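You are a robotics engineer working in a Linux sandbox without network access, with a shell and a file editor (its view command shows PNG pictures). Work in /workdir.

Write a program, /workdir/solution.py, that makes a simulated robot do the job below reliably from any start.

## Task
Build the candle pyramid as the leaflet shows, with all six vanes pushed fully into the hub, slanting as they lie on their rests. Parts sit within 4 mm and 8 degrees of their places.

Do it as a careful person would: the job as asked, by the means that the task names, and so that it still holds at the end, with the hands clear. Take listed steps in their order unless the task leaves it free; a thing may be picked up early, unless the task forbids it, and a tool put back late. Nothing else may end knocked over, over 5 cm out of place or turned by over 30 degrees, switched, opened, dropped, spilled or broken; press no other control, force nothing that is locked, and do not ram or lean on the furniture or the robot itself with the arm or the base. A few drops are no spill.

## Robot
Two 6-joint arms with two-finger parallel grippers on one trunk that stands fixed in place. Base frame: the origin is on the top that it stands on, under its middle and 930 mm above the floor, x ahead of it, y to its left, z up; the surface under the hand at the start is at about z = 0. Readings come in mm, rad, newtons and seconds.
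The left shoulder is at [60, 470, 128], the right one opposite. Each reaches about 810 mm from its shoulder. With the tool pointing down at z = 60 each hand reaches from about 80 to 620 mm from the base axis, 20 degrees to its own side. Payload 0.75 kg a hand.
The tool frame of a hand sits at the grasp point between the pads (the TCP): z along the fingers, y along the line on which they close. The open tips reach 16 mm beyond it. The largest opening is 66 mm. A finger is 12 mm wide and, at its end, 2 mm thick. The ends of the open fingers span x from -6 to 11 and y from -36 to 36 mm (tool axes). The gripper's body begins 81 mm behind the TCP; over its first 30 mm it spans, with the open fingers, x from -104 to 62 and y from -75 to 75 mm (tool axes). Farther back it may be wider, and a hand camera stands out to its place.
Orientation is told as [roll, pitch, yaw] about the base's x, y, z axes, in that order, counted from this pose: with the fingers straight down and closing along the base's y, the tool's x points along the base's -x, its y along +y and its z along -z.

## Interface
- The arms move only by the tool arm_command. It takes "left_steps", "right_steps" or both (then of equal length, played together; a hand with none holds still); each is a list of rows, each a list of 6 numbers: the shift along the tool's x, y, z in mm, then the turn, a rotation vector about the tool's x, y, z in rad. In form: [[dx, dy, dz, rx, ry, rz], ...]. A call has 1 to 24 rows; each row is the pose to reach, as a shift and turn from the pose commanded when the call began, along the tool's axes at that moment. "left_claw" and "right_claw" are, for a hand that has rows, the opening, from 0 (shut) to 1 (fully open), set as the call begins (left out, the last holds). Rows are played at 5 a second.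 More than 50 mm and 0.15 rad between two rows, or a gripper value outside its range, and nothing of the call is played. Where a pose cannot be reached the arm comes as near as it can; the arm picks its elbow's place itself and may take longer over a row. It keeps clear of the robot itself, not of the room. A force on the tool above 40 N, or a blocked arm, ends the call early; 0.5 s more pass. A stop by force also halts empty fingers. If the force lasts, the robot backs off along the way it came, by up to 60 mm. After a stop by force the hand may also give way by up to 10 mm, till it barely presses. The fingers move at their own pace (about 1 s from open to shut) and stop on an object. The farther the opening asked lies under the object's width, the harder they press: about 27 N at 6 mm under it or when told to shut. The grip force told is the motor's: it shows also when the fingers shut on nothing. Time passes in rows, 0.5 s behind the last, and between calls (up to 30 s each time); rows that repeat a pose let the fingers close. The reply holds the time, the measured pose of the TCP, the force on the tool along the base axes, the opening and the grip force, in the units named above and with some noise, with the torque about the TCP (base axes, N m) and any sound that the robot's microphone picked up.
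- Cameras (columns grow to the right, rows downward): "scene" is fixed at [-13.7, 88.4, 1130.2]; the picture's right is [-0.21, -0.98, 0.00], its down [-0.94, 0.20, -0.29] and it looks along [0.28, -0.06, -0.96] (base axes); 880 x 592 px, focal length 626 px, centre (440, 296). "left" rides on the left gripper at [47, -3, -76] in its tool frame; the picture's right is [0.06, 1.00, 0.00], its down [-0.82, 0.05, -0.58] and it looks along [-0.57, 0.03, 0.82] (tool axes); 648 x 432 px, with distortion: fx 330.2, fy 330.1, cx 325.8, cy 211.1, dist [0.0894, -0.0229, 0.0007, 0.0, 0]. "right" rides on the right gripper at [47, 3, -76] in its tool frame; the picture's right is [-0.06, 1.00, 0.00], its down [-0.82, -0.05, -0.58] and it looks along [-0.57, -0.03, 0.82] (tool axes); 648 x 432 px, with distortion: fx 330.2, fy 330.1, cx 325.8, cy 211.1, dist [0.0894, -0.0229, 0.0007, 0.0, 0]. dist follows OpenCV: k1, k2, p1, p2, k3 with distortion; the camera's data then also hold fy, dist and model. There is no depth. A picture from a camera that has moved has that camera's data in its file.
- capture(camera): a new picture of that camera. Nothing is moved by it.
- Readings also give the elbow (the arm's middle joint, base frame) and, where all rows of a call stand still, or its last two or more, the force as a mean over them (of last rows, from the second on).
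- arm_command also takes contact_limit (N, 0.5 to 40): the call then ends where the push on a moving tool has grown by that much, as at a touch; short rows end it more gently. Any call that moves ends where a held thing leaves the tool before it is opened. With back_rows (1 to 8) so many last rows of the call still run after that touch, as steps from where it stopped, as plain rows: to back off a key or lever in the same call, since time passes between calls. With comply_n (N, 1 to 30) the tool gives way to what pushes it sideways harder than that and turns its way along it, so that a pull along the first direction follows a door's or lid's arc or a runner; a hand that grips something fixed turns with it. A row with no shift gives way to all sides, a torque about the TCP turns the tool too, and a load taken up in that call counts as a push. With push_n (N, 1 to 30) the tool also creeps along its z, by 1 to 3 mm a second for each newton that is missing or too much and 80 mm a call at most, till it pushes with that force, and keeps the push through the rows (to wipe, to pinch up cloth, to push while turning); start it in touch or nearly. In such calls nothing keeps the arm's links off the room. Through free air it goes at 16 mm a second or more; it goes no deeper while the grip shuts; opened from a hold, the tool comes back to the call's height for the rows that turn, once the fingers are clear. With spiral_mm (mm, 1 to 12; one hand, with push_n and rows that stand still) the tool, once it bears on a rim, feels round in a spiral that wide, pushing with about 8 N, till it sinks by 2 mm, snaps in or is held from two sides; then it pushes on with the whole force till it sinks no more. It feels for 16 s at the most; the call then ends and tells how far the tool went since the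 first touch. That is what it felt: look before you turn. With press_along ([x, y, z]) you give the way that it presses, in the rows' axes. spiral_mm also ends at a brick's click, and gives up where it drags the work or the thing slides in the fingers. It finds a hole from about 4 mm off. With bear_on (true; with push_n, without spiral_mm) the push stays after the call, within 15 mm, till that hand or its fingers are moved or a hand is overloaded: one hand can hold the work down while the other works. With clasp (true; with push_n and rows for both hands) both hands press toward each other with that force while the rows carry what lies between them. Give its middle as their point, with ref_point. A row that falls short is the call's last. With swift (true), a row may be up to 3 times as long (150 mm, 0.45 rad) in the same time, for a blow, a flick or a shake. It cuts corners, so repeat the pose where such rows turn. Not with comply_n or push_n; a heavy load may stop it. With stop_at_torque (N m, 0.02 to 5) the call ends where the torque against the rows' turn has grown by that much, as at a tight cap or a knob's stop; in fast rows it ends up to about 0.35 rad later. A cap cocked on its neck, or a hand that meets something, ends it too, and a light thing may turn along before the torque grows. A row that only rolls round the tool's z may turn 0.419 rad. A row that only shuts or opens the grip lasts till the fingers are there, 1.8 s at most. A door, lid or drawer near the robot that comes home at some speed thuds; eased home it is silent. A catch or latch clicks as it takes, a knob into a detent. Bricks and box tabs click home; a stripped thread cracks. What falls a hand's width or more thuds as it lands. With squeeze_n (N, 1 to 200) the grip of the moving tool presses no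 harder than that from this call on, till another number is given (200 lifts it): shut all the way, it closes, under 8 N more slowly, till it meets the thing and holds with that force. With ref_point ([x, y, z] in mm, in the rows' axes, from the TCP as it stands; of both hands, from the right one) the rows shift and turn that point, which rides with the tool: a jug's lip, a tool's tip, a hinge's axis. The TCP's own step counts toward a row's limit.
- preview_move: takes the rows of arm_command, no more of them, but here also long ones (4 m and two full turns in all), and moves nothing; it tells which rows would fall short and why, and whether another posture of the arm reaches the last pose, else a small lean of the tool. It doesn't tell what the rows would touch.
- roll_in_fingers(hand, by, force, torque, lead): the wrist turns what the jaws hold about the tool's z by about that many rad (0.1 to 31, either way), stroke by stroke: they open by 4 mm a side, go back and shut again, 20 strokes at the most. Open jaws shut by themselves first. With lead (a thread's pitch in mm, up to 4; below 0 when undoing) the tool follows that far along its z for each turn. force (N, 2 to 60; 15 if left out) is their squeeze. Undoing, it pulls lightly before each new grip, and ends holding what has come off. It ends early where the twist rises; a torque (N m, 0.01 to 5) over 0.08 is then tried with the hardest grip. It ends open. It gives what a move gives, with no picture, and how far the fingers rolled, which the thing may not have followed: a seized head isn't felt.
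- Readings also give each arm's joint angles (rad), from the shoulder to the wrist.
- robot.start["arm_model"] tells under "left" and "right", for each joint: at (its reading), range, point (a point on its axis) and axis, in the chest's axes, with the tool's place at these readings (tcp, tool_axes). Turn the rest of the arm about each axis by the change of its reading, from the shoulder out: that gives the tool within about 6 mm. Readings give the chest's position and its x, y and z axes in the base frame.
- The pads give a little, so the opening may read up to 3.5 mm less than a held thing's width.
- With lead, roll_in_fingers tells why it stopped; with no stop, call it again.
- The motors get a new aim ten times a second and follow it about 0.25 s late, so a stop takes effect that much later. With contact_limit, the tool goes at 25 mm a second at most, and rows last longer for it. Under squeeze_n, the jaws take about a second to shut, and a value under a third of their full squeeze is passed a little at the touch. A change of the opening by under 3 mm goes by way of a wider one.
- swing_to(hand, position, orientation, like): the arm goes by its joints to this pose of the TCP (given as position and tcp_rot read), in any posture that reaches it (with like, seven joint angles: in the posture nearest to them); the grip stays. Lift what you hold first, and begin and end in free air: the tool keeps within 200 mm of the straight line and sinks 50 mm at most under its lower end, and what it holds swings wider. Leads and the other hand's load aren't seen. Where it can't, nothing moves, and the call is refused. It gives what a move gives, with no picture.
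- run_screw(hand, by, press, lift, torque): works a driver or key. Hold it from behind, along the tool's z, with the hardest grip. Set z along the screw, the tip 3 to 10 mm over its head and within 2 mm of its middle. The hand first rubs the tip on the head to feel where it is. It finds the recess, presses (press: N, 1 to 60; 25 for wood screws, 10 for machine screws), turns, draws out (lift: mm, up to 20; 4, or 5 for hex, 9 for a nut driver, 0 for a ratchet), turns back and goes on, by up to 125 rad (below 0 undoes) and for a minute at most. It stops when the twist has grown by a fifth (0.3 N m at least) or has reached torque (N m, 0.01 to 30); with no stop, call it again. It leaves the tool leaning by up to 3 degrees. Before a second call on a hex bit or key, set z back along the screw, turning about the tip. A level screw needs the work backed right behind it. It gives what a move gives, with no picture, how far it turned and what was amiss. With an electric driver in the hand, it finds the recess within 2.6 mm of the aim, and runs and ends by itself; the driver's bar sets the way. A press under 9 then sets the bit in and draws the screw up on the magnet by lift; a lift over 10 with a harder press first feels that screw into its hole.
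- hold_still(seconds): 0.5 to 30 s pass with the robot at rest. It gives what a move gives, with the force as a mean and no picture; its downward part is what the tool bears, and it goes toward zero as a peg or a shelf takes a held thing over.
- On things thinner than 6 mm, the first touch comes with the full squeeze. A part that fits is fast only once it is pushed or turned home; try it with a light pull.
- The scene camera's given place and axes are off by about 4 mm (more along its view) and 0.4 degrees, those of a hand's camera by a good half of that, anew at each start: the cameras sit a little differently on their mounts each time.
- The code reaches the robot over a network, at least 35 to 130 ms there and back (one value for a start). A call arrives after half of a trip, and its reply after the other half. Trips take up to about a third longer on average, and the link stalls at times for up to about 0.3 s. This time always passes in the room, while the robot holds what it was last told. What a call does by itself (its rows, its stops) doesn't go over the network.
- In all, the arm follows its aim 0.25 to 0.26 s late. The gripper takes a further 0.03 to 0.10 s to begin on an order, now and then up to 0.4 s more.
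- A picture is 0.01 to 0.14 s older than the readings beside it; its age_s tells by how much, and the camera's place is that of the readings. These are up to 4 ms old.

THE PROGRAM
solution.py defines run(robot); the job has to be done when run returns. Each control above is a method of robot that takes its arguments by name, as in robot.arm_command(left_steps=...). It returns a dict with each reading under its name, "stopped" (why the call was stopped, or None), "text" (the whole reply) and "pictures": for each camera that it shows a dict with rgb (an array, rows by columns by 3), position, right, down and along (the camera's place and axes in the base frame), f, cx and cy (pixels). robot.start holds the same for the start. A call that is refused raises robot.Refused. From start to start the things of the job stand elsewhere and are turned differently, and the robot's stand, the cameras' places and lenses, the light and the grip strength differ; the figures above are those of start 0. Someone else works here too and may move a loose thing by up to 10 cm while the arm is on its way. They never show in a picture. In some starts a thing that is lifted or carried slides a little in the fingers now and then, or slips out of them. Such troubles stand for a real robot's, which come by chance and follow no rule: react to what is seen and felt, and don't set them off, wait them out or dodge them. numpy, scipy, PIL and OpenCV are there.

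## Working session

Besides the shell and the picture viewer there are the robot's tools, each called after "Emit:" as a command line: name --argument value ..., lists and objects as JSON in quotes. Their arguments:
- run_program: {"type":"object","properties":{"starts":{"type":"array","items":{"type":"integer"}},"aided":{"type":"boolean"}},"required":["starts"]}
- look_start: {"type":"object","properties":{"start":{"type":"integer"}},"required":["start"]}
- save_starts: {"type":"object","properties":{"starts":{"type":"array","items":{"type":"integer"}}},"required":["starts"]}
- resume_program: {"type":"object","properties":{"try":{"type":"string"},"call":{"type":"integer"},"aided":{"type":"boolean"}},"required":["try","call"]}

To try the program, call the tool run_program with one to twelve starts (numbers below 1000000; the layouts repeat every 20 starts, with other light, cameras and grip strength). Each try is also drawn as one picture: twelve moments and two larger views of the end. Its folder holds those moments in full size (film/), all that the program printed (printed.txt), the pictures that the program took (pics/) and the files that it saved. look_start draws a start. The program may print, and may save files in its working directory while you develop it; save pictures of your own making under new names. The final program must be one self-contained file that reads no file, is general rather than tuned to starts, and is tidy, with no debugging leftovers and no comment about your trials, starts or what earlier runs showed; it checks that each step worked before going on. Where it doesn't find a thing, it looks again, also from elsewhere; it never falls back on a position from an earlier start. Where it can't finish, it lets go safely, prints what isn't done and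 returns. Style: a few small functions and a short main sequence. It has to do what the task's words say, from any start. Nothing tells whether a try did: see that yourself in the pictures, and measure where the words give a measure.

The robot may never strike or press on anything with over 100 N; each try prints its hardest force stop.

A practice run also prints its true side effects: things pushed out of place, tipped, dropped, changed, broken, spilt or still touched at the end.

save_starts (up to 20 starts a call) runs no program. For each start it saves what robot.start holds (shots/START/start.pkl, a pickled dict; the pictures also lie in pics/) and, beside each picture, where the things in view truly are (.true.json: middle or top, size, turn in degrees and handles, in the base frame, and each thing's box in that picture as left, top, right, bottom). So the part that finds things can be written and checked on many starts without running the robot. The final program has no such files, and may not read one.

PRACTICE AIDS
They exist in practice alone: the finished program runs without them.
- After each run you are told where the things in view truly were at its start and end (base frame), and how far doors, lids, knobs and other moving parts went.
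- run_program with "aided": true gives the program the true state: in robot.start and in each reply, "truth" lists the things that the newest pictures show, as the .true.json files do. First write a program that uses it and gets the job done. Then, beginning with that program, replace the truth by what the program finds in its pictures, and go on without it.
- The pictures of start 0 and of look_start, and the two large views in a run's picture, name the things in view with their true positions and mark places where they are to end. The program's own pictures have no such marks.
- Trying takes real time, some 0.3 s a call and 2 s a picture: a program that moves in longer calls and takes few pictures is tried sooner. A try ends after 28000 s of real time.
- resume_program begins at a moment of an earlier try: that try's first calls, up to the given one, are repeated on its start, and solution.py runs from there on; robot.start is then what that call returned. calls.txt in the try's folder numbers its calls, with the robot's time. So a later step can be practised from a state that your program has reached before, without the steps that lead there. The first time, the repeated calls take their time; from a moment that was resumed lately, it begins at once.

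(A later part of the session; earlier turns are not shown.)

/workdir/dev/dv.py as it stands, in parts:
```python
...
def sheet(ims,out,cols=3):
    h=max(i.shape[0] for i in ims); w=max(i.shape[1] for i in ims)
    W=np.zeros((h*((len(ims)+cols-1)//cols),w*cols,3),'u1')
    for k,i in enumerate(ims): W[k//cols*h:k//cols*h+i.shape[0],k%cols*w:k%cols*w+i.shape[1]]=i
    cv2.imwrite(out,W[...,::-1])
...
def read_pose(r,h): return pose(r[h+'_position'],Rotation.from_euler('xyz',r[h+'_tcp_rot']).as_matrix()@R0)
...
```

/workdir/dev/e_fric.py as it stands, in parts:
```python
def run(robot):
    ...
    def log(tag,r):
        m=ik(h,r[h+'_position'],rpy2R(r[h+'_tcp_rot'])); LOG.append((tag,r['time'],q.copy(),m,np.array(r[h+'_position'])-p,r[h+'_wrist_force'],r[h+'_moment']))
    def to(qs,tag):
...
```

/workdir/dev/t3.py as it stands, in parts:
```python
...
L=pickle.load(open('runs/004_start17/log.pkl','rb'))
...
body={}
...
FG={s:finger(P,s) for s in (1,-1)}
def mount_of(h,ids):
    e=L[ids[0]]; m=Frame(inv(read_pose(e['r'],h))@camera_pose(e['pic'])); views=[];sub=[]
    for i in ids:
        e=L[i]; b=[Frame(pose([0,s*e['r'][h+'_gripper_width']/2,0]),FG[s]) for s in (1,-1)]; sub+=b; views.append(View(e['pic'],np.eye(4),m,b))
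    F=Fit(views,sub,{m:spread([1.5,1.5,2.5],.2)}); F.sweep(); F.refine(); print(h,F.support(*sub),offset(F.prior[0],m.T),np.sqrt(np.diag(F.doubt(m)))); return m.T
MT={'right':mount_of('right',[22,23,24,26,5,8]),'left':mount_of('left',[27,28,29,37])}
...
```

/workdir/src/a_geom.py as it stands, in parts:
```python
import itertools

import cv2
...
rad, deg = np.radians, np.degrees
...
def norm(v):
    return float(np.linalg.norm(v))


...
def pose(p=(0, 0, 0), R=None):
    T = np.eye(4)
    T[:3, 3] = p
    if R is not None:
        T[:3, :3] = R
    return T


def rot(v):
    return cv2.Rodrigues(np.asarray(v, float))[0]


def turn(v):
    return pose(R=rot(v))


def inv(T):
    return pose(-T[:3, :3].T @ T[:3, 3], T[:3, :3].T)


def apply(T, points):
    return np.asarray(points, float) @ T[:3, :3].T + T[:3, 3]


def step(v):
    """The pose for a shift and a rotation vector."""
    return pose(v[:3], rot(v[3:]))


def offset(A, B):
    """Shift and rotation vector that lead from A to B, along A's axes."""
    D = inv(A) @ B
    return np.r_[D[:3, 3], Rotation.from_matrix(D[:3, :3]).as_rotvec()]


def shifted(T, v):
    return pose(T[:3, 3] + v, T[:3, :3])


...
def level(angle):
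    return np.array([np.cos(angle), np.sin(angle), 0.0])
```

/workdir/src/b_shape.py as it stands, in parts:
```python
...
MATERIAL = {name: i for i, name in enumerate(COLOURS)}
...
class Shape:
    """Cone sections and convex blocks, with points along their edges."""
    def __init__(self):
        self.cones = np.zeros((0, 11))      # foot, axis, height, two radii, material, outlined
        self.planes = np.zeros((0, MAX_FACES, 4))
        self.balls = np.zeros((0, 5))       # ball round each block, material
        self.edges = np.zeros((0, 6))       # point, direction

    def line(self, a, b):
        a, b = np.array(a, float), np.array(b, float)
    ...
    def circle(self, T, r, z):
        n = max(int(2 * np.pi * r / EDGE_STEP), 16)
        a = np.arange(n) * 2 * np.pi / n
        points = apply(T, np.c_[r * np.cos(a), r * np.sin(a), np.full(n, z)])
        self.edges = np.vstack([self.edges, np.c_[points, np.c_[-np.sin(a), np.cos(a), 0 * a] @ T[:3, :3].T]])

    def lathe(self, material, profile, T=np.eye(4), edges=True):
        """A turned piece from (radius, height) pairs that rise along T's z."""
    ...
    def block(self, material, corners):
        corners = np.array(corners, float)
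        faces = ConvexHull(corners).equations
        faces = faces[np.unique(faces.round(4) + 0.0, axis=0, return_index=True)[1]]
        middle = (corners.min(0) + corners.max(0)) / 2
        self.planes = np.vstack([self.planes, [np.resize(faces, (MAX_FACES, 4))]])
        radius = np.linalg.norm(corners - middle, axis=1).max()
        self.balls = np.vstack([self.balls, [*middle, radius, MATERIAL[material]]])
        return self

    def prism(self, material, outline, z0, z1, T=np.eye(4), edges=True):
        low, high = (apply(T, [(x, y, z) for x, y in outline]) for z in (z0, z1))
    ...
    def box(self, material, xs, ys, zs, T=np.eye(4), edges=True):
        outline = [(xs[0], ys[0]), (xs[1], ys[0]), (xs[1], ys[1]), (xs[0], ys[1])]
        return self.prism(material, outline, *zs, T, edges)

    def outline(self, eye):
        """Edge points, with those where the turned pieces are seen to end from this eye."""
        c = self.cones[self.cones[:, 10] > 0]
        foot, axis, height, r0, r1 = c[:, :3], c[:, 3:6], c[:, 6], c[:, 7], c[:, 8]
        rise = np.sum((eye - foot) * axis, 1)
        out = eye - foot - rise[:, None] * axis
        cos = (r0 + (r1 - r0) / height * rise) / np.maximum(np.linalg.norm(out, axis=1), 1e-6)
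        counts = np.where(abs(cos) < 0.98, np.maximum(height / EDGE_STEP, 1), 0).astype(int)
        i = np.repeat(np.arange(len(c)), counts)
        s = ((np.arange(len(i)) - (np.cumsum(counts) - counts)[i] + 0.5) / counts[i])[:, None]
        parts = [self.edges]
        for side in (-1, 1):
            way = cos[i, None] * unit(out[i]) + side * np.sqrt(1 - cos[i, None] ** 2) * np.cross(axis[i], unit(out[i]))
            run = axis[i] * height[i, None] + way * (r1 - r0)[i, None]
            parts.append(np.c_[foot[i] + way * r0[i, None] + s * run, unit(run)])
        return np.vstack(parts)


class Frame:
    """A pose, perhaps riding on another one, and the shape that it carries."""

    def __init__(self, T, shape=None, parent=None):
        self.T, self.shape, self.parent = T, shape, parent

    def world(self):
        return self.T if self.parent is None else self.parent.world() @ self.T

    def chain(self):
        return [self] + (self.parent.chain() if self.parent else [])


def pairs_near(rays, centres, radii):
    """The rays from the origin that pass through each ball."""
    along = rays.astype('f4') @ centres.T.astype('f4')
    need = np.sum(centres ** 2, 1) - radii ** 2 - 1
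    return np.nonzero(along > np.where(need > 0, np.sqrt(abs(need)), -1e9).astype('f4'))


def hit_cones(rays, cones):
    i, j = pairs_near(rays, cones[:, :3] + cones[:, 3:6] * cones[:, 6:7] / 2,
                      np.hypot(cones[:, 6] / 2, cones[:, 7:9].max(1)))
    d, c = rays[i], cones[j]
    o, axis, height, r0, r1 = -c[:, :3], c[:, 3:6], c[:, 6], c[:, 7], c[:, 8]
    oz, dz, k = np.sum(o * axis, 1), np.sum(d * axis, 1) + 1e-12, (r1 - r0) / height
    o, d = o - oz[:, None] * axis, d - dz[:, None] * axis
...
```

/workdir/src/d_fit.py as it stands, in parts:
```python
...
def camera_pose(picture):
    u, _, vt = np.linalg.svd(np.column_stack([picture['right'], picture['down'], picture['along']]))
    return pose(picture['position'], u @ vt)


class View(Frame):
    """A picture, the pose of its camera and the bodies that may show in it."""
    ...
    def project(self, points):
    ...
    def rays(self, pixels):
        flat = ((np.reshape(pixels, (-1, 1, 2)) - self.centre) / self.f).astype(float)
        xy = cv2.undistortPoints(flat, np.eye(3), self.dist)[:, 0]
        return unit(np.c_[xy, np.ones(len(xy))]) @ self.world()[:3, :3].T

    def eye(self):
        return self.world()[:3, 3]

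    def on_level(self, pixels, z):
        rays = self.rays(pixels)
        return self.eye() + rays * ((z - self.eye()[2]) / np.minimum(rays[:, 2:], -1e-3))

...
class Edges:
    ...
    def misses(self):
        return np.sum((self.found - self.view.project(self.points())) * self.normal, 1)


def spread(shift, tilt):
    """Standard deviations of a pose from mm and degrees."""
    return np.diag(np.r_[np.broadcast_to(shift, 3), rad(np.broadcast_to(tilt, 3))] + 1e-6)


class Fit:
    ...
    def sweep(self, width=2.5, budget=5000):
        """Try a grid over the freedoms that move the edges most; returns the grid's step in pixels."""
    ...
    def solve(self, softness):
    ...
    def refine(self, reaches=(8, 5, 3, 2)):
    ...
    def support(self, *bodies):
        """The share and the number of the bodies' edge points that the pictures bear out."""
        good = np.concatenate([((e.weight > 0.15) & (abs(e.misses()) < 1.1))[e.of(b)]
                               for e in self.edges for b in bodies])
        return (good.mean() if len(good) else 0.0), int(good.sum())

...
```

View /tmp/a.png

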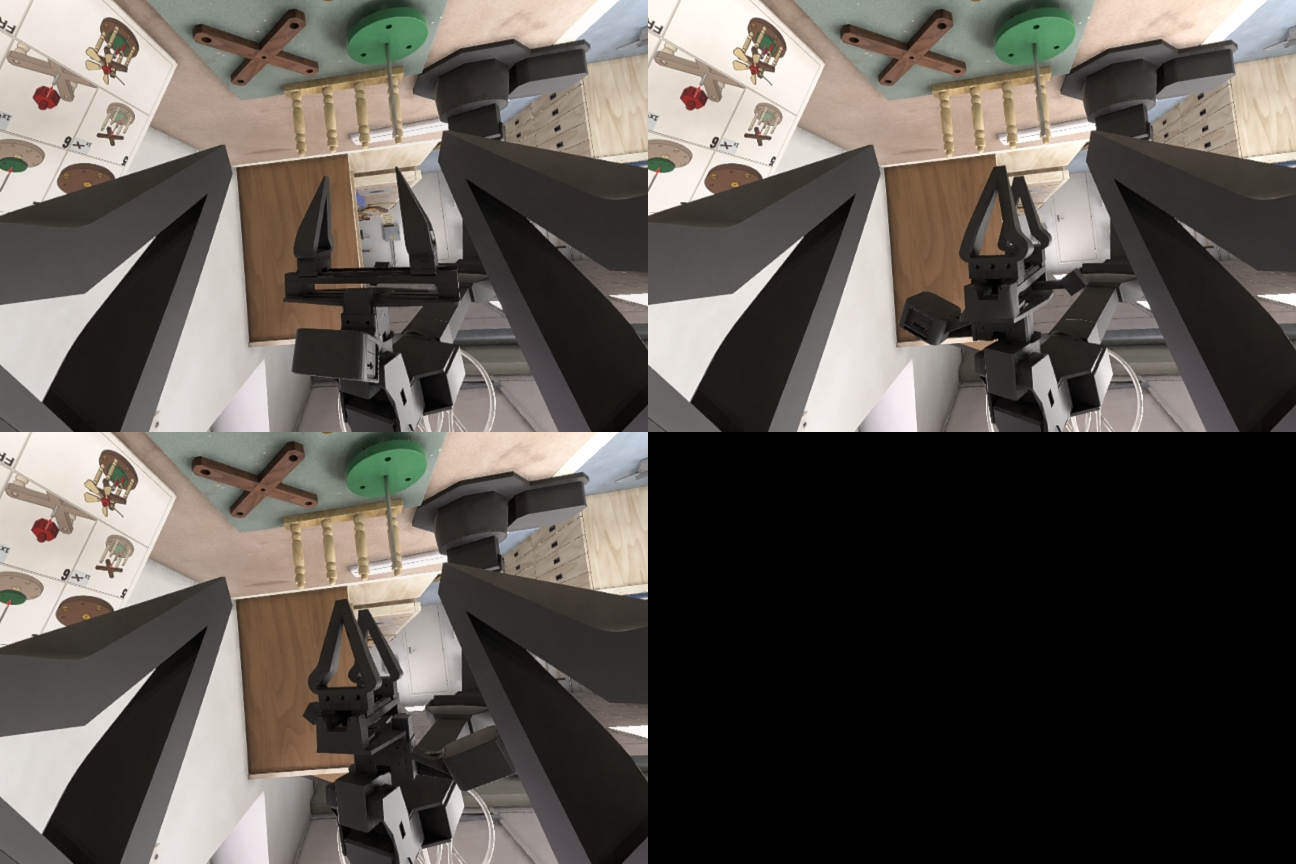

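```bash
cd /workdir && export OMP_NUM_THREADS=1 && cat > dev/t9.py <<'EOF'
__name__='x'
exec(open('/workdir/dev/t3.py').read())
env=Shape()
env.box('robot',(-27,22),(-75,75),(-102,-68))
env.box('robot',(20,62),(-13,13),(-98,-68))
env.box('robot',(-110,-55),(-36,36),(-150,-102))
env.box('robot',(-55,25),(-24,24),(-150,-102))
env.box('robot',(-30,30),(-30,30),(-215,-150))
ims=[]
for i in (42,43,44):
    e=L[i]; hand=Frame(read_pose(e['r'],'right'))
    fb=[Frame(pose([0,s*33,0]),FG[s],hand) for s in (1,-1)]
    v=View(e['pic'],MT['right'],hand,list(body.values())+fb)
    F=Fit([v],list(body.values()),{hand:spread(6,3)}); F.sweep(); F.sweep(.6); F.refine()
    lh=Frame(read_pose(e['r'],'left')); lf=[Frame(pose([0,s*33,0]),FG[s],lh) for s in (1,-1)]
    v.bodies+=lf
    F=Fit([v],lf,{lh:spread(8,2.5)}); F.sweep(); F.sweep(.6); F.refine(); print(F.support(*lf),offset(F.prior[0],lh.T))
    im=cv2.resize(v.rgb.astype('u1'),None,fx=2,fy=2); im=(255*(im/255)**.55).astype('u1')
    for b in lf+[Frame(pose(),env,lh)]:
        for p in v.project(apply(b.world(),b.shape.edges[::2,:3])): cv2.circle(im,(int(p[0]*2+1),int(p[1]*2+1)),1,(255,0,0),-1)
    ims.append(im[250:,450:1100])
sheet(ims,'/tmp/a.png',3)
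EOF
python3 dev/t9.py
```

```text
right (np.float64(0.9695121951219512), 1113) [-2.17  1.74 -3.21 -0.   -0.01  0.  ] [0.07 0.06 0.06 0.   0.   0.  ]
left (np.float64(0.966321243523316), 746) [-2.31 -1.01  1.06  0.    0.    0.  ] [0.09 0.07 0.05 0.   0.   0.  ]
(np.float64(0.875), 28) [ 1.88 -4.44 -4.74  0.01  0.    0.04]
(np.float64(0.8947368421052632), 17) [ 0.58  0.78 -0.7  -0.01  0.03  0.01]
(np.float64(0.84), 21) [-5.55 -3.16 -1.01 -0.02  0.    0.01]
```

View /tmp/a.png

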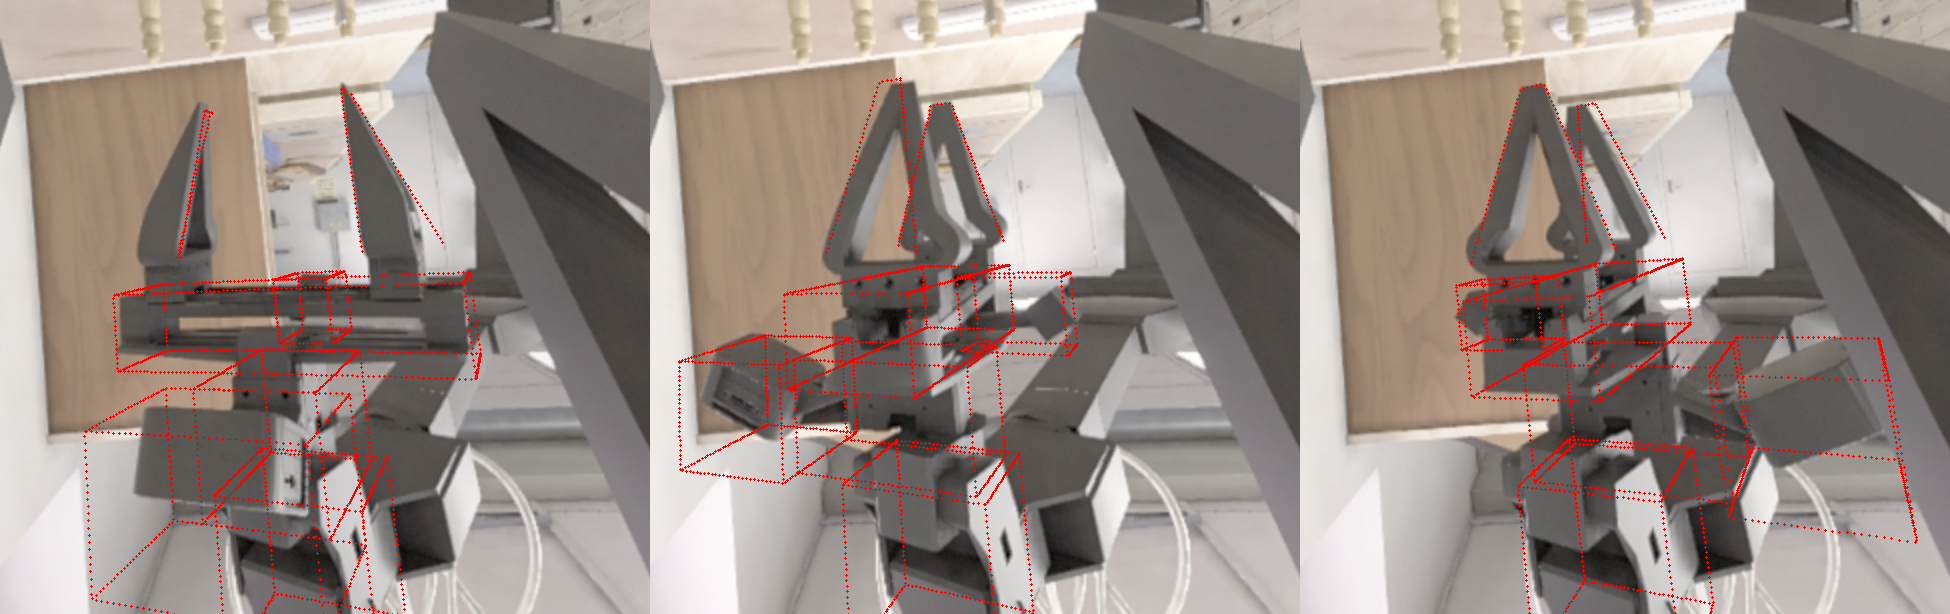

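```bash
cd /workdir && export OMP_NUM_THREADS=1 && cat > dev/t10.py <<'EOF'
exec(open('/workdir/dev/dv.py').read())
BC={}
for c,ss in {(360,-60):(0,7,18),(310,-10):(1,19),(310,40):(2,3,4,5,8,11,12,16,17),(360,-10):(6,9,10,13),(310,-60):(14,15)}.items():
    for s in ss: BC[s]=c
ims=[]
for s in (0,6,12,16,14,3):
    st=pickle.load(open(f'shots/{s}/start.pkl','rb')); pic=st['pictures']['scene']
    v=View(pic,shifted(camera_pose(pic),-np.r_[BC[s],0])); print(s,v.eye(),pic['f'])
    im=v.rgb.astype('u1').copy()
    for x in range(-400,501,100):
        for y in range(-800,801,100):
            p=v.project(np.array([x,y,0.])); cv2.circle(im,tuple(int(a) for a in p),2 if (x or y) else 4,(255,0,0) if x%200==0 and y%200==0 else (0,0,255),-1)
    ims.append(im)
sheet(ims,'/tmp/a.png',2)
print(st['pictures']['left']['position'],st['pictures']['left']['right'],st['pictures']['left'].keys())
EOF
python3 dev/t10.py
```

```text
0 [-373.7  148.4 1130.2] 625.5
6 [-529.8  556.9  875.1] 792.0
12 [-734.1  651.2  450.7] 813.3
16 [-597.7  608.6  768.3] 813.3
14 [-453.5 -110.7 1102.2] 813.3
3 [-337.5 -169.3 1160.8] 799.2
[291.2 101.5 301.8] [-0.05  1.    0.02] dict_keys(['position', 'right', 'down', 'along', 'f', 'cx', 'cy', 'fy', 'dist', 'model', 'age_s', 'rgb'])
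```

View /tmp/a.png

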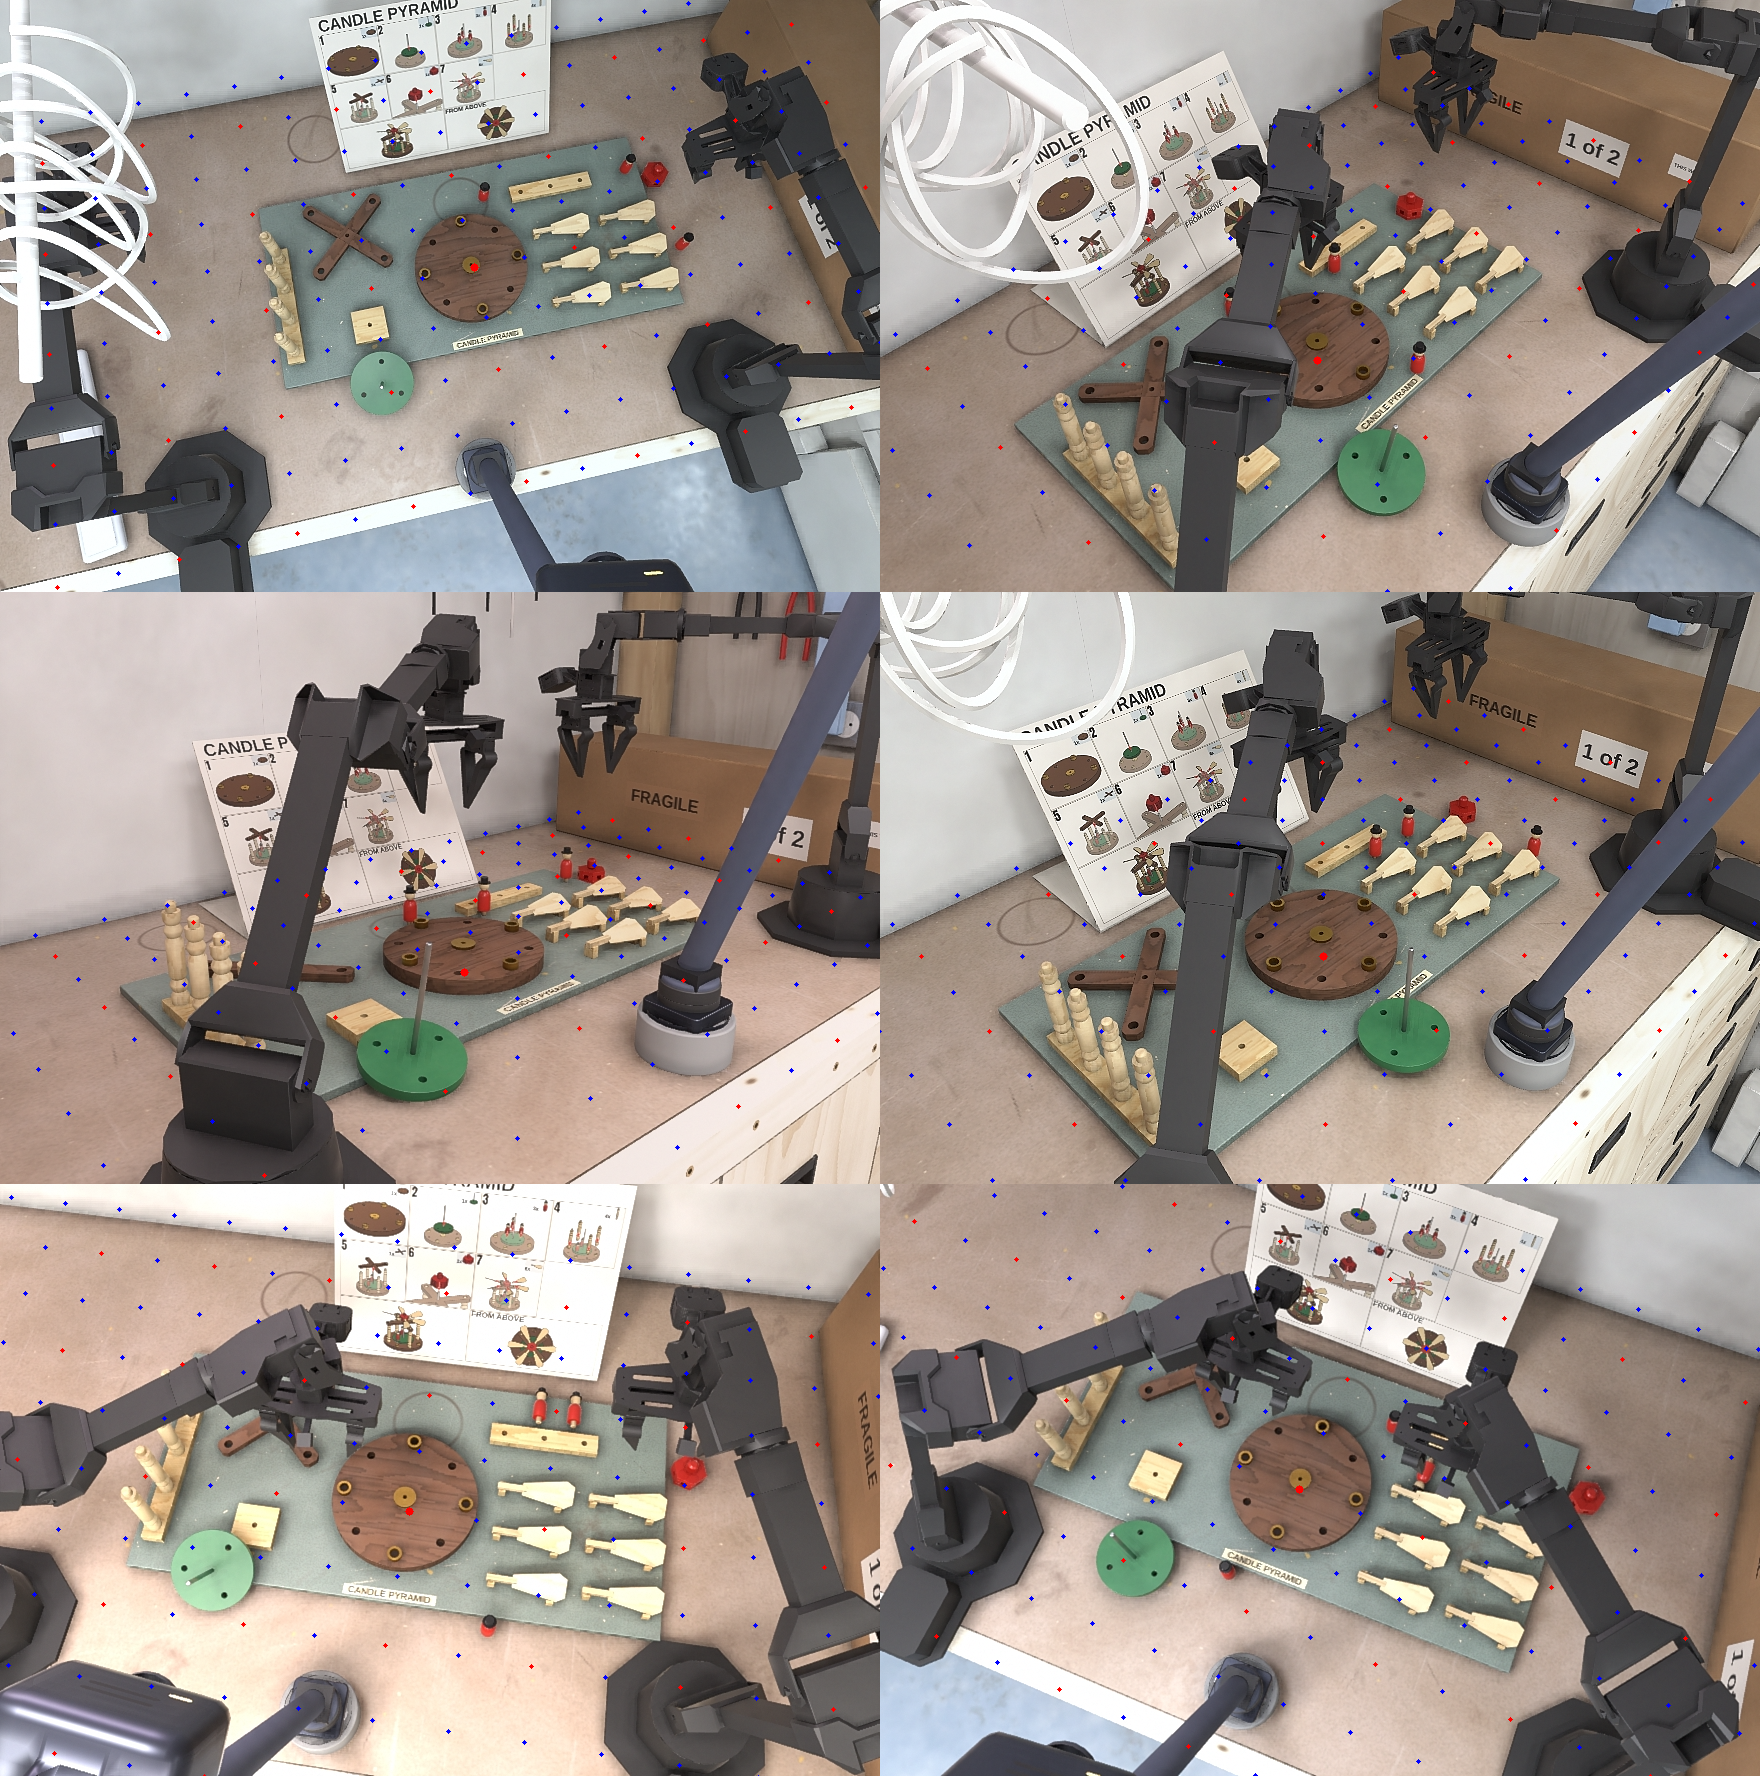

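```bash
cd /workdir && export OMP_NUM_THREADS=1 && cat > dev/t11.py <<'EOF'
exec(open('/workdir/dev/dv.py').read())
BC={}
for c,ss in {(360,-60):(0,7,18),(310,-10):(1,19),(310,40):(2,3,4,5,8,11,12,16,17),(360,-10):(6,9,10,13),(310,-60):(14,15)}.items():
    for s in ss: BC[s]=c
V={}
for s in (0,6,12,16,14,3):
    st=pickle.load(open(f'shots/{s}/start.pkl','rb')); pic=st['pictures']['scene']
    V[s]=View(pic,shifted(camera_pose(pic),-np.r_[BC[s],0]))
def tri(n,obs):
    A=0;b=0
    for s,p in obs.items():
        d=V[s].rays(p)[0]; M=np.eye(3)-np.outer(d,d); A=A+M; b=b+M@V[s].eye()
    print(n,np.linalg.solve(A,b))
tri('leaf top left',{0:(309,19),12:(192,149),16:(132,148)})
tri('leaf top right',{6:(344,51),16:(365,58),3:(677,34)})
for n,s,p in [('leaf bl',0,(345,171)),('leaf bl',6,(224,343)),('leaf br',0,(548,132)),('leaf br',12,(476,291)),('leaf br',14,(597,196)),('box',6,(498,104)),('box',12,(557,241)),('box',16,(513,128)),('box',14,(820,170)),('box',14,(836,380)),('box',6,(850,250)),('wall',0,(200,120)),('wall',14,(200,40)),('wall',12,(100,320)),('edge',0,(400,490)),('edge',3,(100,480)),('strip',0,(100,560)),('strip',0,(80,350))]: print(n,V[s].on_level(p,0))
tri('box top',{6:(501,28),12:(558,149),16:(516,50)})
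print(np.array(st['pictures']['left']['right']).tolist(), st['pictures']['left']['position'], st['left_tcp_rot'])
EOF
python3 dev/t11.py
```

```text
leaf top left [378.33 197.84 277.99]
leaf top right [ 395.99 -209.58  274.88]
leaf bl [[255.42 206.77   0.  ]]
leaf bl [[256.22 194.35  -0.  ]]
leaf br [[ 255.29 -214.84    0.  ]]
leaf br [[ 266.   -261.37    0.  ]]
leaf br [[ 266.7  -259.41    0.  ]]
box [[ 402.89 -611.65    0.  ]]
box [[ 407.18 -623.28    0.  ]]
box [[ 425.21 -641.15    0.  ]]
box [[ 367.36 -612.55    0.  ]]
box [[   7.24 -615.98    0.  ]]
box [[-336.71 -658.46    0.  ]]
wall [[433.87 479.4    0.  ]]
wall [[488.5  450.16   0.  ]]
wall [[538.27 294.41   0.  ]]
edge [[-368.24  216.96    0.  ]]
edge [[-410.61  321.89    0.  ]]
strip [[-372.09  729.39    0.  ]]
strip [[ -2.78 744.75   0.  ]]
box top [ 351.95 -547.49  210.97]
[-0.0529, 0.9984, 0.0184] [291.2 101.5 301.8] [0.018, 0.014, -0.007]
```

```bash
cd /workdir && python3 - <<'EOF'
s=open('src/b_shape.py').read()
s=s.replace("""        self.edges = np.zeros((0, 6))       # point, direction
""","""        self.edges = np.zeros((0, 6))       # point, direction
        self.corners = np.zeros((0, 3))
""")
s=s.replace("""        self.balls = np.vstack([self.balls, [*middle, radius, MATERIAL[material]]])
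        return self
""","""        self.balls = np.vstack([self.balls, [*middle, radius, MATERIAL[material]]])
        self.corners = np.vstack([self.corners, corners])
        return self
""")
s=s.replace("""        return np.vstack(parts)


class Frame:""","""        return np.vstack(parts)

    @functools.cached_property
    def skin(self):
        \"\"\"Points spread over the shape's edges and flanks.\"\"\"
        flanks = [self.outline(1e4 * eye)[len(self.edges):, :3] for eye in (X, Y)]
        return np.vstack([self.corners, np.vstack([self.edges[:, :3], *flanks])[::5]])

    @functools.cached_property
    def bounds(self):
        return self.skin.min(0) - 2, self.skin.max(0) + 2

    def gap(self, points, limit):
        \"\"\"How far the nearest of the points lies outside the shape, up to the limit.\"\"\"
        points = points[np.all((points > self.bounds[0] - limit) & (points < self.bounds[1] + limit), 1)]
        if len(points) and len(self.cones):
            c, d = self.cones, points[:, None] - self.cones[:, :3]
            h = np.einsum('nck,ck->nc', d, c[:, 3:6])
            radius = c[:, 7] + (c[:, 8] - c[:, 7]) * np.clip(h / c[:, 6], 0, 1)
            out, past = np.sqrt(abs(np.sum(d * d, 2) - h * h)) - radius, abs(h - c[:, 6] / 2) - c[:, 6] / 2
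            limit = min(limit, np.where(np.minimum(out, past) > 0, np.hypot(out, past), np.maximum(out, past)).min())
        if len(points) and len(self.planes):
            near = np.linalg.norm(self.balls[:, :3] - points.mean(0), axis=1) - self.balls[:, 3]
            planes = self.planes[near < limit + norm(np.ptp(points, axis=0))]
            limit = min(limit, (planes[..., :3] @ points.T + planes[..., 3:]).max(1).min(initial=limit))
        return limit


class Frame:""")
s=s.replace("""def pairs_near(""","""def clearance(these, those, limit=25.0):
    \"\"\"The least gap between two groups of bodies, up to the limit.\"\"\"
    placed = [[(b.shape, b.world()) for b in group] for group in (these, those)]
    balls = [np.array([[*apply(T, sum(s.bounds) / 2), norm(s.bounds[1] - s.bounds[0]) / 2] for s, T in group])
             for group in placed]
    apart = np.linalg.norm(balls[0][:, None, :3] - balls[1][:, :3], axis=2) - balls[0][:, 3:] - balls[1][:, 3]
    for i, j in zip(*np.nonzero(apart < limit)):
        (a, A), (b, B) = placed[0][i], placed[1][j]
        D = inv(B) @ A
        limit = a.gap(apply(inv(D), b.skin), b.gap(apply(D, a.skin), limit))
        if limit <= 0:
            break
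    return limit


def pairs_near(""")
open('src/b_shape.py','w').write(s)
s=open('src/a_geom.py').read()
s=s.replace("import itertools\n","import functools\nimport itertools\n")
open('src/a_geom.py','w').write(s)
EOF
cat > src/c_model.py <<'EOF'


# ---------------------------------------------------------------- the kit (origin: the table under the base's middle)

MAT_TOP, BASE_TOP, BEARING_TOP = 12.0, 32.0, 36.0
MAT_X, MAT_Y = (-150, 215), (-375, 375)
PILLAR_LENGTH, PILLAR_PEG = 132.0, 11.0
SHAFT_LENGTH, DISC_TOP = 157.0, 23.4
SINGER_PEG, CROSS_THICKNESS = 9.0, 12.0
HUB_FLAT, SOCKET_HEIGHT = 22.0, 11.0
PILLAR_HOLES = [85 * level(rad(a)) for a in (-45, 45, -135, 135)]
SINGER_HOLES = [38 * level(rad(a)) + DISC_TOP * Z for a in (0, 120, 240)]
PILLAR_RACK = [pose([x, 345, 15]) for x in (-90, -30, 30, 90)]
VANE_RESTS = [pose([x, y, 30], rot(-np.pi / 2 * Z)) for y in (-262, -130) for x in (-100, -30, 40)]
CROSS_REST = pose([112, 215, MAT_TOP], rot(np.pi / 4 * Z))


def room_shape():
    """The table, and the space that the leaflet, the wall and the carton take up."""
    s = Shape().box('table', (-360, 480), (-900, 900), (-40, 0), edges=False)
    s.block('unknown', [(x, y, z) for x, z in ((250, 0), (375, 290), (430, 290), (430, 0)) for y in (-275, 225)])
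    s.box('unknown', (430, 500), (-900, 900), (0, 900), edges=False)
    return s.box('unknown', (-400, 430), (-900, -598), (0, 215), edges=False)


def mat_shape():
    s = Shape().box('mat', MAT_X, MAT_Y, (0, MAT_TOP - 1))
    s.box('mat', np.add(MAT_X, (1.5, -1.5)), np.add(MAT_Y, (1.5, -1.5)), (0, MAT_TOP), edges=False)
    return s.box('paper', (-146.2, -132), (-65.2, 65.2), (MAT_TOP, MAT_TOP + 0.1))


def racks_shape():
    s = Shape().box('pine', (-110, 110), (330, 360), (MAT_TOP, 26))
    s.box('pine', (-100, -40), (175, 235), (MAT_TOP, 28)).hole(-70, 205, 28, 3.2, 'knot')
    s.box('pine', (115, 145), (-270, -110), (MAT_TOP, 24))
    for y in (-130, -190, -250):
        s.hole(130, y, 24, 4.4, 'knot')
    for rest in VANE_RESTS:
        T = shifted(rest, -rest[2, 3] * Z)
        s.box('pine', (2.5, 12), (-8, 8), (MAT_TOP, 26), T)
        for ys in ((-8, -5), (5, 8)):
            s.box('pine', (2.5, 12), ys, (26, 28), T)
        s.box('pine', (85.5, 95), (-23, -19.2), (MAT_TOP, 23.3), T)
        s.box('pine', (85.5, 95), (3.5, 11.9), (MAT_TOP, 33), T)
    return s


def base_shape():
    s = Shape().lathe('walnut', [(105, MAT_TOP), (105, BASE_TOP)])
    s.lathe('brass', [(16, BASE_TOP), (16, BEARING_TOP)]).hole(0, 0, BEARING_TOP, 3.1)
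    for k, hole in enumerate(PILLAR_HOLES):
        ring = 88 * level(k * np.pi / 2)
        s.lathe('brass', [(10, BASE_TOP), (10, 41)], pose(ring)).hole(*ring[:2], 41, 6.8)
        s.hole(*hole[:2], BASE_TOP, 6.1)
    return s


def turntable_shape():
    s = Shape().lathe('green', [(56, 15), (56, DISC_TOP)]).lathe('steel', [(1, 0), (2.9, 3), (2.9, 15)])
    s.lathe('steel', [(2.9, DISC_TOP), (2.9, SHAFT_LENGTH - 2.6), (0.6, SHAFT_LENGTH)])
    for hole in SINGER_HOLES:
        s.hole(*hole, 4.2)
    return s


def singer_shape():
    s = Shape().lathe('pine', [(2.5, 0), (4, 1.5), (4, SINGER_PEG)])
    s.lathe('red', [(9.5, SINGER_PEG), (9.6, 27), (9.1, 33), (4.5, 41.4)])
    s.lathe('pine', [(4.5, 41.4), (6.5, 42.4), (6.5, 45.4), (5.5, 51)])
    return s.lathe('black', [(9.4, 51), (9.4, 51.8), (5.6, 51.8), (5.6, 60)])


def pillar_shape():
    half = [(4.3, 0), (6, 2), (6, PILLAR_PEG), (10, PILLAR_PEG), (10, 21), (6.9, 26.1), (10.1, 31.4), (10.1, 35.4),
            (6.9, 41.1), (10, 44.7)]
    return Shape().lathe('pine', half + [(r, PILLAR_LENGTH - z) for r, z in half[::-1]])


def cross_shape():
    s = Shape()
    bar = [(100, 7), (94, 13), (-94, 13), (-100, 7), (-100, -7), (-94, -13), (94, -13), (100, -7)]
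    for k in range(2):
        s.prism('walnut', bar, 0, CROSS_THICKNESS, turn(k * np.pi / 2 * Z))
    for k in range(4):
        s.hole(*85 * level(k * np.pi / 2)[:2], CROSS_THICKNESS, 6.3)
    s.hole(0, 0, CROSS_THICKNESS, 3.5)
    return s


def hub_shape():
    corners = [HUB_FLAT / np.cos(np.pi / 6) * level(rad(a))[:2] for a in range(30, 360, 60)]
    s = Shape().prism('red', corners, 0, 22).lathe('red', [(7.7, 22), (7.7, 37.3), (5, 40)])
    for k in range(6):
        s.box('socket', (SOCKET_HEIGHT - 4.1, SOCKET_HEIGHT + 4.1), (-4.3, 4.3), (HUB_FLAT - 0.02, HUB_FLAT + 0.02),
              turn(k * np.pi / 3 * Z) @ turn(-np.pi / 2 * Y))
    return s


def vane_shape():
    blade = [(36, -9), (98, -20), (110, -13), (110, 13), (98, 20), (36, 9)]
    return Shape().box('pine', (0, 42), (-4, 4), (-3.8, 3.8)).prism('pine', blade, -1.1, 1.1, turn(rad(30) * X))


# ---------------------------------------------------------------- the robot's body

def stand_shape():
    s = Shape().lathe('unknown', [(48, 0), (48, 100), (22, 100), (22, 900)])
    for y in (-470, 470):
        s.lathe('robot', [(105, 0), (105, 15), (65, 15), (65, 130)], pose([60, y, 0]))
    return s


def finger_shape(side):
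    """A finger, from its inner face; only the edges that show sharply are given."""
    c = np.array([(8.2, 0, 16), (-1.85, 0, 16), (8.2, 1.5, 16), (-1.85, 1.5, 16),
                  (22.5, 7, -55), (-27.3, 7, -55), (22.5, 32.6, -55), (-27.3, 32.6, -55)]) * [1, side, 1]
    s = Shape().block('robot', c)
    for a, b in ((0, 1), (1, 5), (2, 6)):
        s.line(c[a], c[b])
    s.corners = np.vstack([c[:4] + (c[4:] - c[:4]) * share for share in np.linspace(0, 1, 18)])
    s.lathe('robot', [(9.6, 7), (9.6, 30)], pose([15.5, 0, -47]) @ turn(-side * np.pi / 2 * X), edges=False)
    return s.box('robot', (-27, 23), (7 * side, 30 * side), (-68, -55), edges=False)


def gripper_shape():
    s = Shape().box('robot', (-27, 22), (-75, 75), (-105, -68)).box('robot', (22, 62), (-13, 13), (-98, -66))
    s.box('robot', (-107, -55), (-27, 27), (-147, -99)).box('robot', (-55, 25), (-24, 24), (-150, -105))
    return s.box('robot', (-32, 34), (-31, 31), (-215, -150))


def link_shape():
    return Shape().box('robot', (-34, 34), (-34, 34), (-25, 325))
EOF
cat > src/e_arm.py <<'EOF'


# ---------------------------------------------------------------- the arms

UPPER_ARM, FOREARM, HAND, BEND = 305.85, 300.0, 199.75, np.arctan2(59.55, 300)
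LOWEST = np.array([-3.0, -1.75, 0.3, -3.0, 0.2, -3.0])
HIGHEST = np.array([3.0, 1.18, 2.95, 3.0, 2.1, 3.0])
POINTING_DOWN = np.diag([-1.0, 1.0, -1.0])
FULL_OPENING = 66.0


def tool_axes(azimuth, lean=0, roll=0):
    """Fingers that lean from straight down toward the azimuth, then roll (degrees)."""
    return rot(rad(azimuth) * Z) @ rot(-rad(lean) * Y) @ POINTING_DOWN @ rot(rad(roll) * Z)


def links(q):
    """The upper arm, forearm and tool for these joint angles, from the shoulder."""
    swing = rot(q[0] * Z)
    upper, fore = swing @ rot((q[1] + BEND) * Y), swing @ rot((q[1] + q[2]) * Y)
    elbow, tool = UPPER_ARM * upper[:, 2], fore @ rot(q[3] * Z) @ rot(q[4] * Y) @ rot(q[5] * Z)
    return pose(R=upper), pose(elbow, fore), pose(elbow + FOREARM * fore[:, 2] + HAND * tool[:, 2], tool)


def joints(T):
    """The joint angles for one or many tool poses; NaN where they are out of reach."""
    R = T[..., :3, :3]
    x, y, z = np.moveaxis(T[..., :3, 3] - HAND * R[..., 2], -1, 0)
    cos = (x * x + y * y + z * z - UPPER_ARM ** 2 - FOREARM ** 2) / (2 * UPPER_ARM * FOREARM)
    swing, bend = np.arctan2(y, x), np.arccos(np.where(abs(cos) < 1, cos, np.nan))
    upper = np.arctan2(np.hypot(x, y), z) - np.arctan2(FOREARM * np.sin(bend), UPPER_ARM + FOREARM * np.cos(bend))
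    out = np.stack([np.cos(swing), np.sin(swing), 0 * swing], -1)
    along = out * np.sin(upper + bend)[..., None] + Z * np.cos(upper + bend)[..., None]
    aside = np.cross(Z, out)
    M = np.stack([np.cross(aside, along), aside, along], -2) @ R
    return np.stack([swing, upper - BEND, bend + BEND, np.arctan2(M[..., 1, 2], M[..., 0, 2]),
                     np.arccos(np.clip(M[..., 2, 2], -1, 1)), np.arctan2(M[..., 2, 1], -M[..., 2, 0])], -1)


def within_limits(q):
    return np.all((q > LOWEST) & (q < HIGHEST), -1)


def sag_and_friction(q):
    """By how much the joints give under the arm's weight, and by how much they trail when they move."""
    fore = np.sin(q[1] + q[2])
    load = max(np.sin(q[1] + BEND) + 0.55 * fore, 0)
    return rad([0, load, 0.55 * fore, 0, 0.1, 0]), rad([0.28, 0.15 + 0.45 * load, 0.42 * fore, 0.13, 0.15, 0.35])


class Arm:
    """One arm: where it truly is, learnt from its camera, and moves that allow for its soft joints."""

    def __init__(self, robot, name, stand):
        self.robot, self.name, self.stand = robot, name, stand
        self.shoulder = pose([60, 470 if name == 'left' else -470, 128])
        self.error = np.zeros(18)           # of the shoulder's pose, the joints' zeros and the tool's pose
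        self.covariance = np.diag(np.r_[6, 6, 6, rad([0.4, 0.4, 0.4, 1.5, 1.5, 1.5, 2.5, 2.5, 2.5]),
                                        1.5, 1.5, 1.5, rad([0.3, 0.3, 0.3])] ** 2)
        self.upper, self.fore = Frame(pose(), link_shape()), Frame(pose(), link_shape())
        self.hand = Frame(pose(), gripper_shape())
        self.fingers = [Frame(pose(), finger_shape(side), self.hand) for side in (1, -1)]
        self.bodies = [*self.fingers, self.hand, self.fore, self.upper]
        self.camera = Frame(inv(self.tool_reading(robot.start)) @ camera_pose(robot.start['pictures'][name]))
        self.nominal_camera = self.camera.T
        self.aim, self.held, self.q = None, None, None
        self.way, self.trim = np.zeros(6), np.zeros(6)
        self.read(robot.start)

    def tool_reading(self, reply):
        R = Rotation.from_euler('xyz', reply[self.name + '_tcp_rot']).as_matrix()
        return pose(reply[self.name + '_position'], R @ POINTING_DOWN)

    def read(self, reply):
        self.width, self.force = reply[self.name + '_gripper_width'], np.array(reply[self.name + '_wrist_force'])
        self.take_reading(self.tool_reading(reply))

    def take_reading(self, T):
        q = joints(inv(self.shoulder) @ T)
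        moved = 0 if self.q is None else min(norm(q - self.q), 1.0)
        self.covariance[12:, 12:] += spread(0.3, 0.06) ** 2 * moved
        self.q = q
        self.show()

    def root(self, error):
        return self.stand.T @ self.shoulder @ step(error[:6])

    def tool(self, q=None, error=None):
        """The tool's true pose at these joint readings."""
        q, error = self.q if q is None else q, self.error if error is None else error
        return self.root(error) @ links(q + error[6:12])[2] @ step(error[12:])

    def joints_for(self, T):
        return joints(inv(self.root(self.error)) @ T @ inv(step(self.error[12:]))) - self.error[6:12]

    def show(self, q=None, width=None):
        """Set the arm's bodies as they would stand at these joints, or as they stand now."""
        q, width = self.q if q is None else q, self.width if width is None else width
        self.upper.T, self.fore.T, hand = (self.root(self.error) @ T for T in links(q + self.error[6:12]))
        self.hand.T = hand @ step(self.error[12:])
        for finger, side in zip(self.fingers, (1, -1)):
            finger.T = pose([0, side * width / 2, 0])

    def doubt(self):
        """How the tool's pose hangs on the errors, and its covariance."""
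        T = self.tool()
        A = np.array([offset(T, self.tool(error=self.error + 1e-5 * d)) for d in np.eye(18)]).T / 1e-5
        return A, A @ self.covariance @ A.T + spread(0.15, 0.03) ** 2

    def learn(self, T, covariance):
        """Take in the tool's pose as a picture has shown it."""
        A, before = self.doubt()
        gain = self.covariance @ A.T @ np.linalg.inv(before)
        self.error = self.error + gain @ offset(self.tool(), T)
        self.covariance = self.covariance - gain @ (before - covariance) @ gain.T
        self.show()

    def command(self, rows, **options):
        reply = self.robot.arm_command(**{self.name + '_steps': np.asarray(rows, float).tolist()}, **options)
        self.read(reply)
        if reply['stopped']:
            self.aim = None
        return reply

    def take_up(self):
        """Make the commanded pose known again, with the hand staying about where it is."""
        q = self.q - sag_and_friction(self.q)[0] - self.trim
        T = self.shoulder @ links(q)[2]
        angles = Rotation.from_matrix(T[:3, :3] @ POINTING_DOWN).as_euler('xyz')
        self.read(self.robot.swing_to(hand=self.name, position=T[:3, 3].tolist(), orientation=angles.tolist()))
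        self.aim, self.way = q, np.zeros(6)

    def send(self, aims, **options):
        """Play joint aims as rows; False if the arm was stopped."""
        for first in range(0, len(aims), 24):
            start, chunk = links(self.aim)[2], aims[first:first + 24]
            self.aim = chunk[-1]
            if self.command([offset(start, links(q)[2]) for q in chunk], **options)['stopped']:
                return False
        return True

    def follow(self, path, pace=45.0, **options):
        """Go through these joint positions, by no more than `pace` mm a row."""
        if self.aim is None:
            self.take_up()
        aims, last = [self.aim], self.q
        for q in path:
            sag, friction = sag_and_friction(q)
            self.way = np.clip(self.way + (q - last) / rad(0.15), -1, 1)
            aims += subdivide(aims[-1], q - sag - self.trim + friction * self.way, pace)
            last = q
        return self.send(aims[1:], **options)

    def line(self, T, start=None, spacing=15.0):
        """Joint positions along the straight way to a tool pose."""
        start = self.tool() if start is None else start
        v = offset(start, T)
        count = int(max(norm(v[:3]) / spacing, norm(v[3:]) / 0.1)) + 1
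        return self.joints_for(np.array([start @ step(v * (k + 1) / count) for k in range(count)]))

    def move(self, T, pace=45.0, **options):
        path = self.line(T, spacing=pace * 0.7)
        return bool(within_limits(path).all()) and self.follow(path, pace, **options)

    def grip(self, width, **options):
        self.command(np.zeros((1, 6)), **{self.name + '_claw': width / FULL_OPENING}, **options)


def subdivide(a, b, pace):
    """Joint positions from a to b that are each within a row's step of the last."""
    for count in itertools.count(1):
        path = np.linspace(a, b, count + 1)
        tools = [links(q)[2] for q in path]
        steps = np.array([offset(A, B) for A, B in zip(tools, tools[1:])]).reshape(-1, 2, 3)
        if np.all(np.linalg.norm(steps, axis=2) < [pace, 0.14]):
            return list(path[1:])
EOF
cat > dev/dv.py <<'EOF'
import sys,pickle,time,json,glob
for f in sorted(glob.glob('/workdir/src/[a-y]_*.py')): exec(compile(open(f).read(),f,'exec'))
exec(open('/workdir/dev/tools.py').read())
EOF
cat > dev/tools.py <<'EOF'
import pickle,time,json,glob,os
np.set_printoptions(precision=2,suppress=True,linewidth=170)
BC={s:c for c,ss in {(360,-60):(0,7,18),(310,-10):(1,19),(310,40):(2,3,4,5,8,11,12,16,17),(360,-10):(6,9,10,13),(310,-60):(14,15)}.items() for s in ss}
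def draw(e,scale=1,crop=None):
    im=e.view.rgb.astype('u1'); x0=y0=0
    if crop: x0,y0,x1,y1=crop; im=im[y0:y1,x0:x1]
    im=cv2.resize(im,None,fx=scale,fy=scale,interpolation=cv2.INTER_CUBIC)
    px=e.view.project(e.points()); good=(e.weight>.15)&(abs(e.misses())<1.1) if hasattr(e,'found') else np.ones(len(px),bool)
    for p,g_ in zip(px,good):
        q=(p-[x0,y0]+.5)*scale-.5
        if abs(q).max()<1e4: cv2.circle(im,(int(q[0]*16),int(q[1]*16)),14,(0,255,0) if g_ else (0,80,255),-1,cv2.LINE_AA,4)
    return im
def sheet(ims,out,cols=3):
    h=max(i.shape[0] for i in ims); w=max(i.shape[1] for i in ims)
    W=np.zeros((h*((len(ims)+cols-1)//cols),w*cols,3),'u1')
    for k,i in enumerate(ims): W[k//cols*h:k//cols*h+i.shape[0],k%cols*w:k%cols*w+i.shape[1]]=i
    cv2.imwrite(out,W[...,::-1])
def read_pose(r,h): return pose(r[h+'_position'],Rotation.from_euler('xyz',r[h+'_tcp_rot']).as_matrix()@POINTING_DOWN)
EOF
git init -q 2>/dev/null; printf 'runs\nshots\nstart0\npics\n' > .gitignore; git add -A >/dev/null 2>&1; git commit -qm wip 2>&1 | tail -1; which git
```

```text
bash: line 456: git: command not foundwhich: no git in (/usr/local/sbin:/usr/local/bin:/usr/sbin:/usr/bin:/sbin:/bin)
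```

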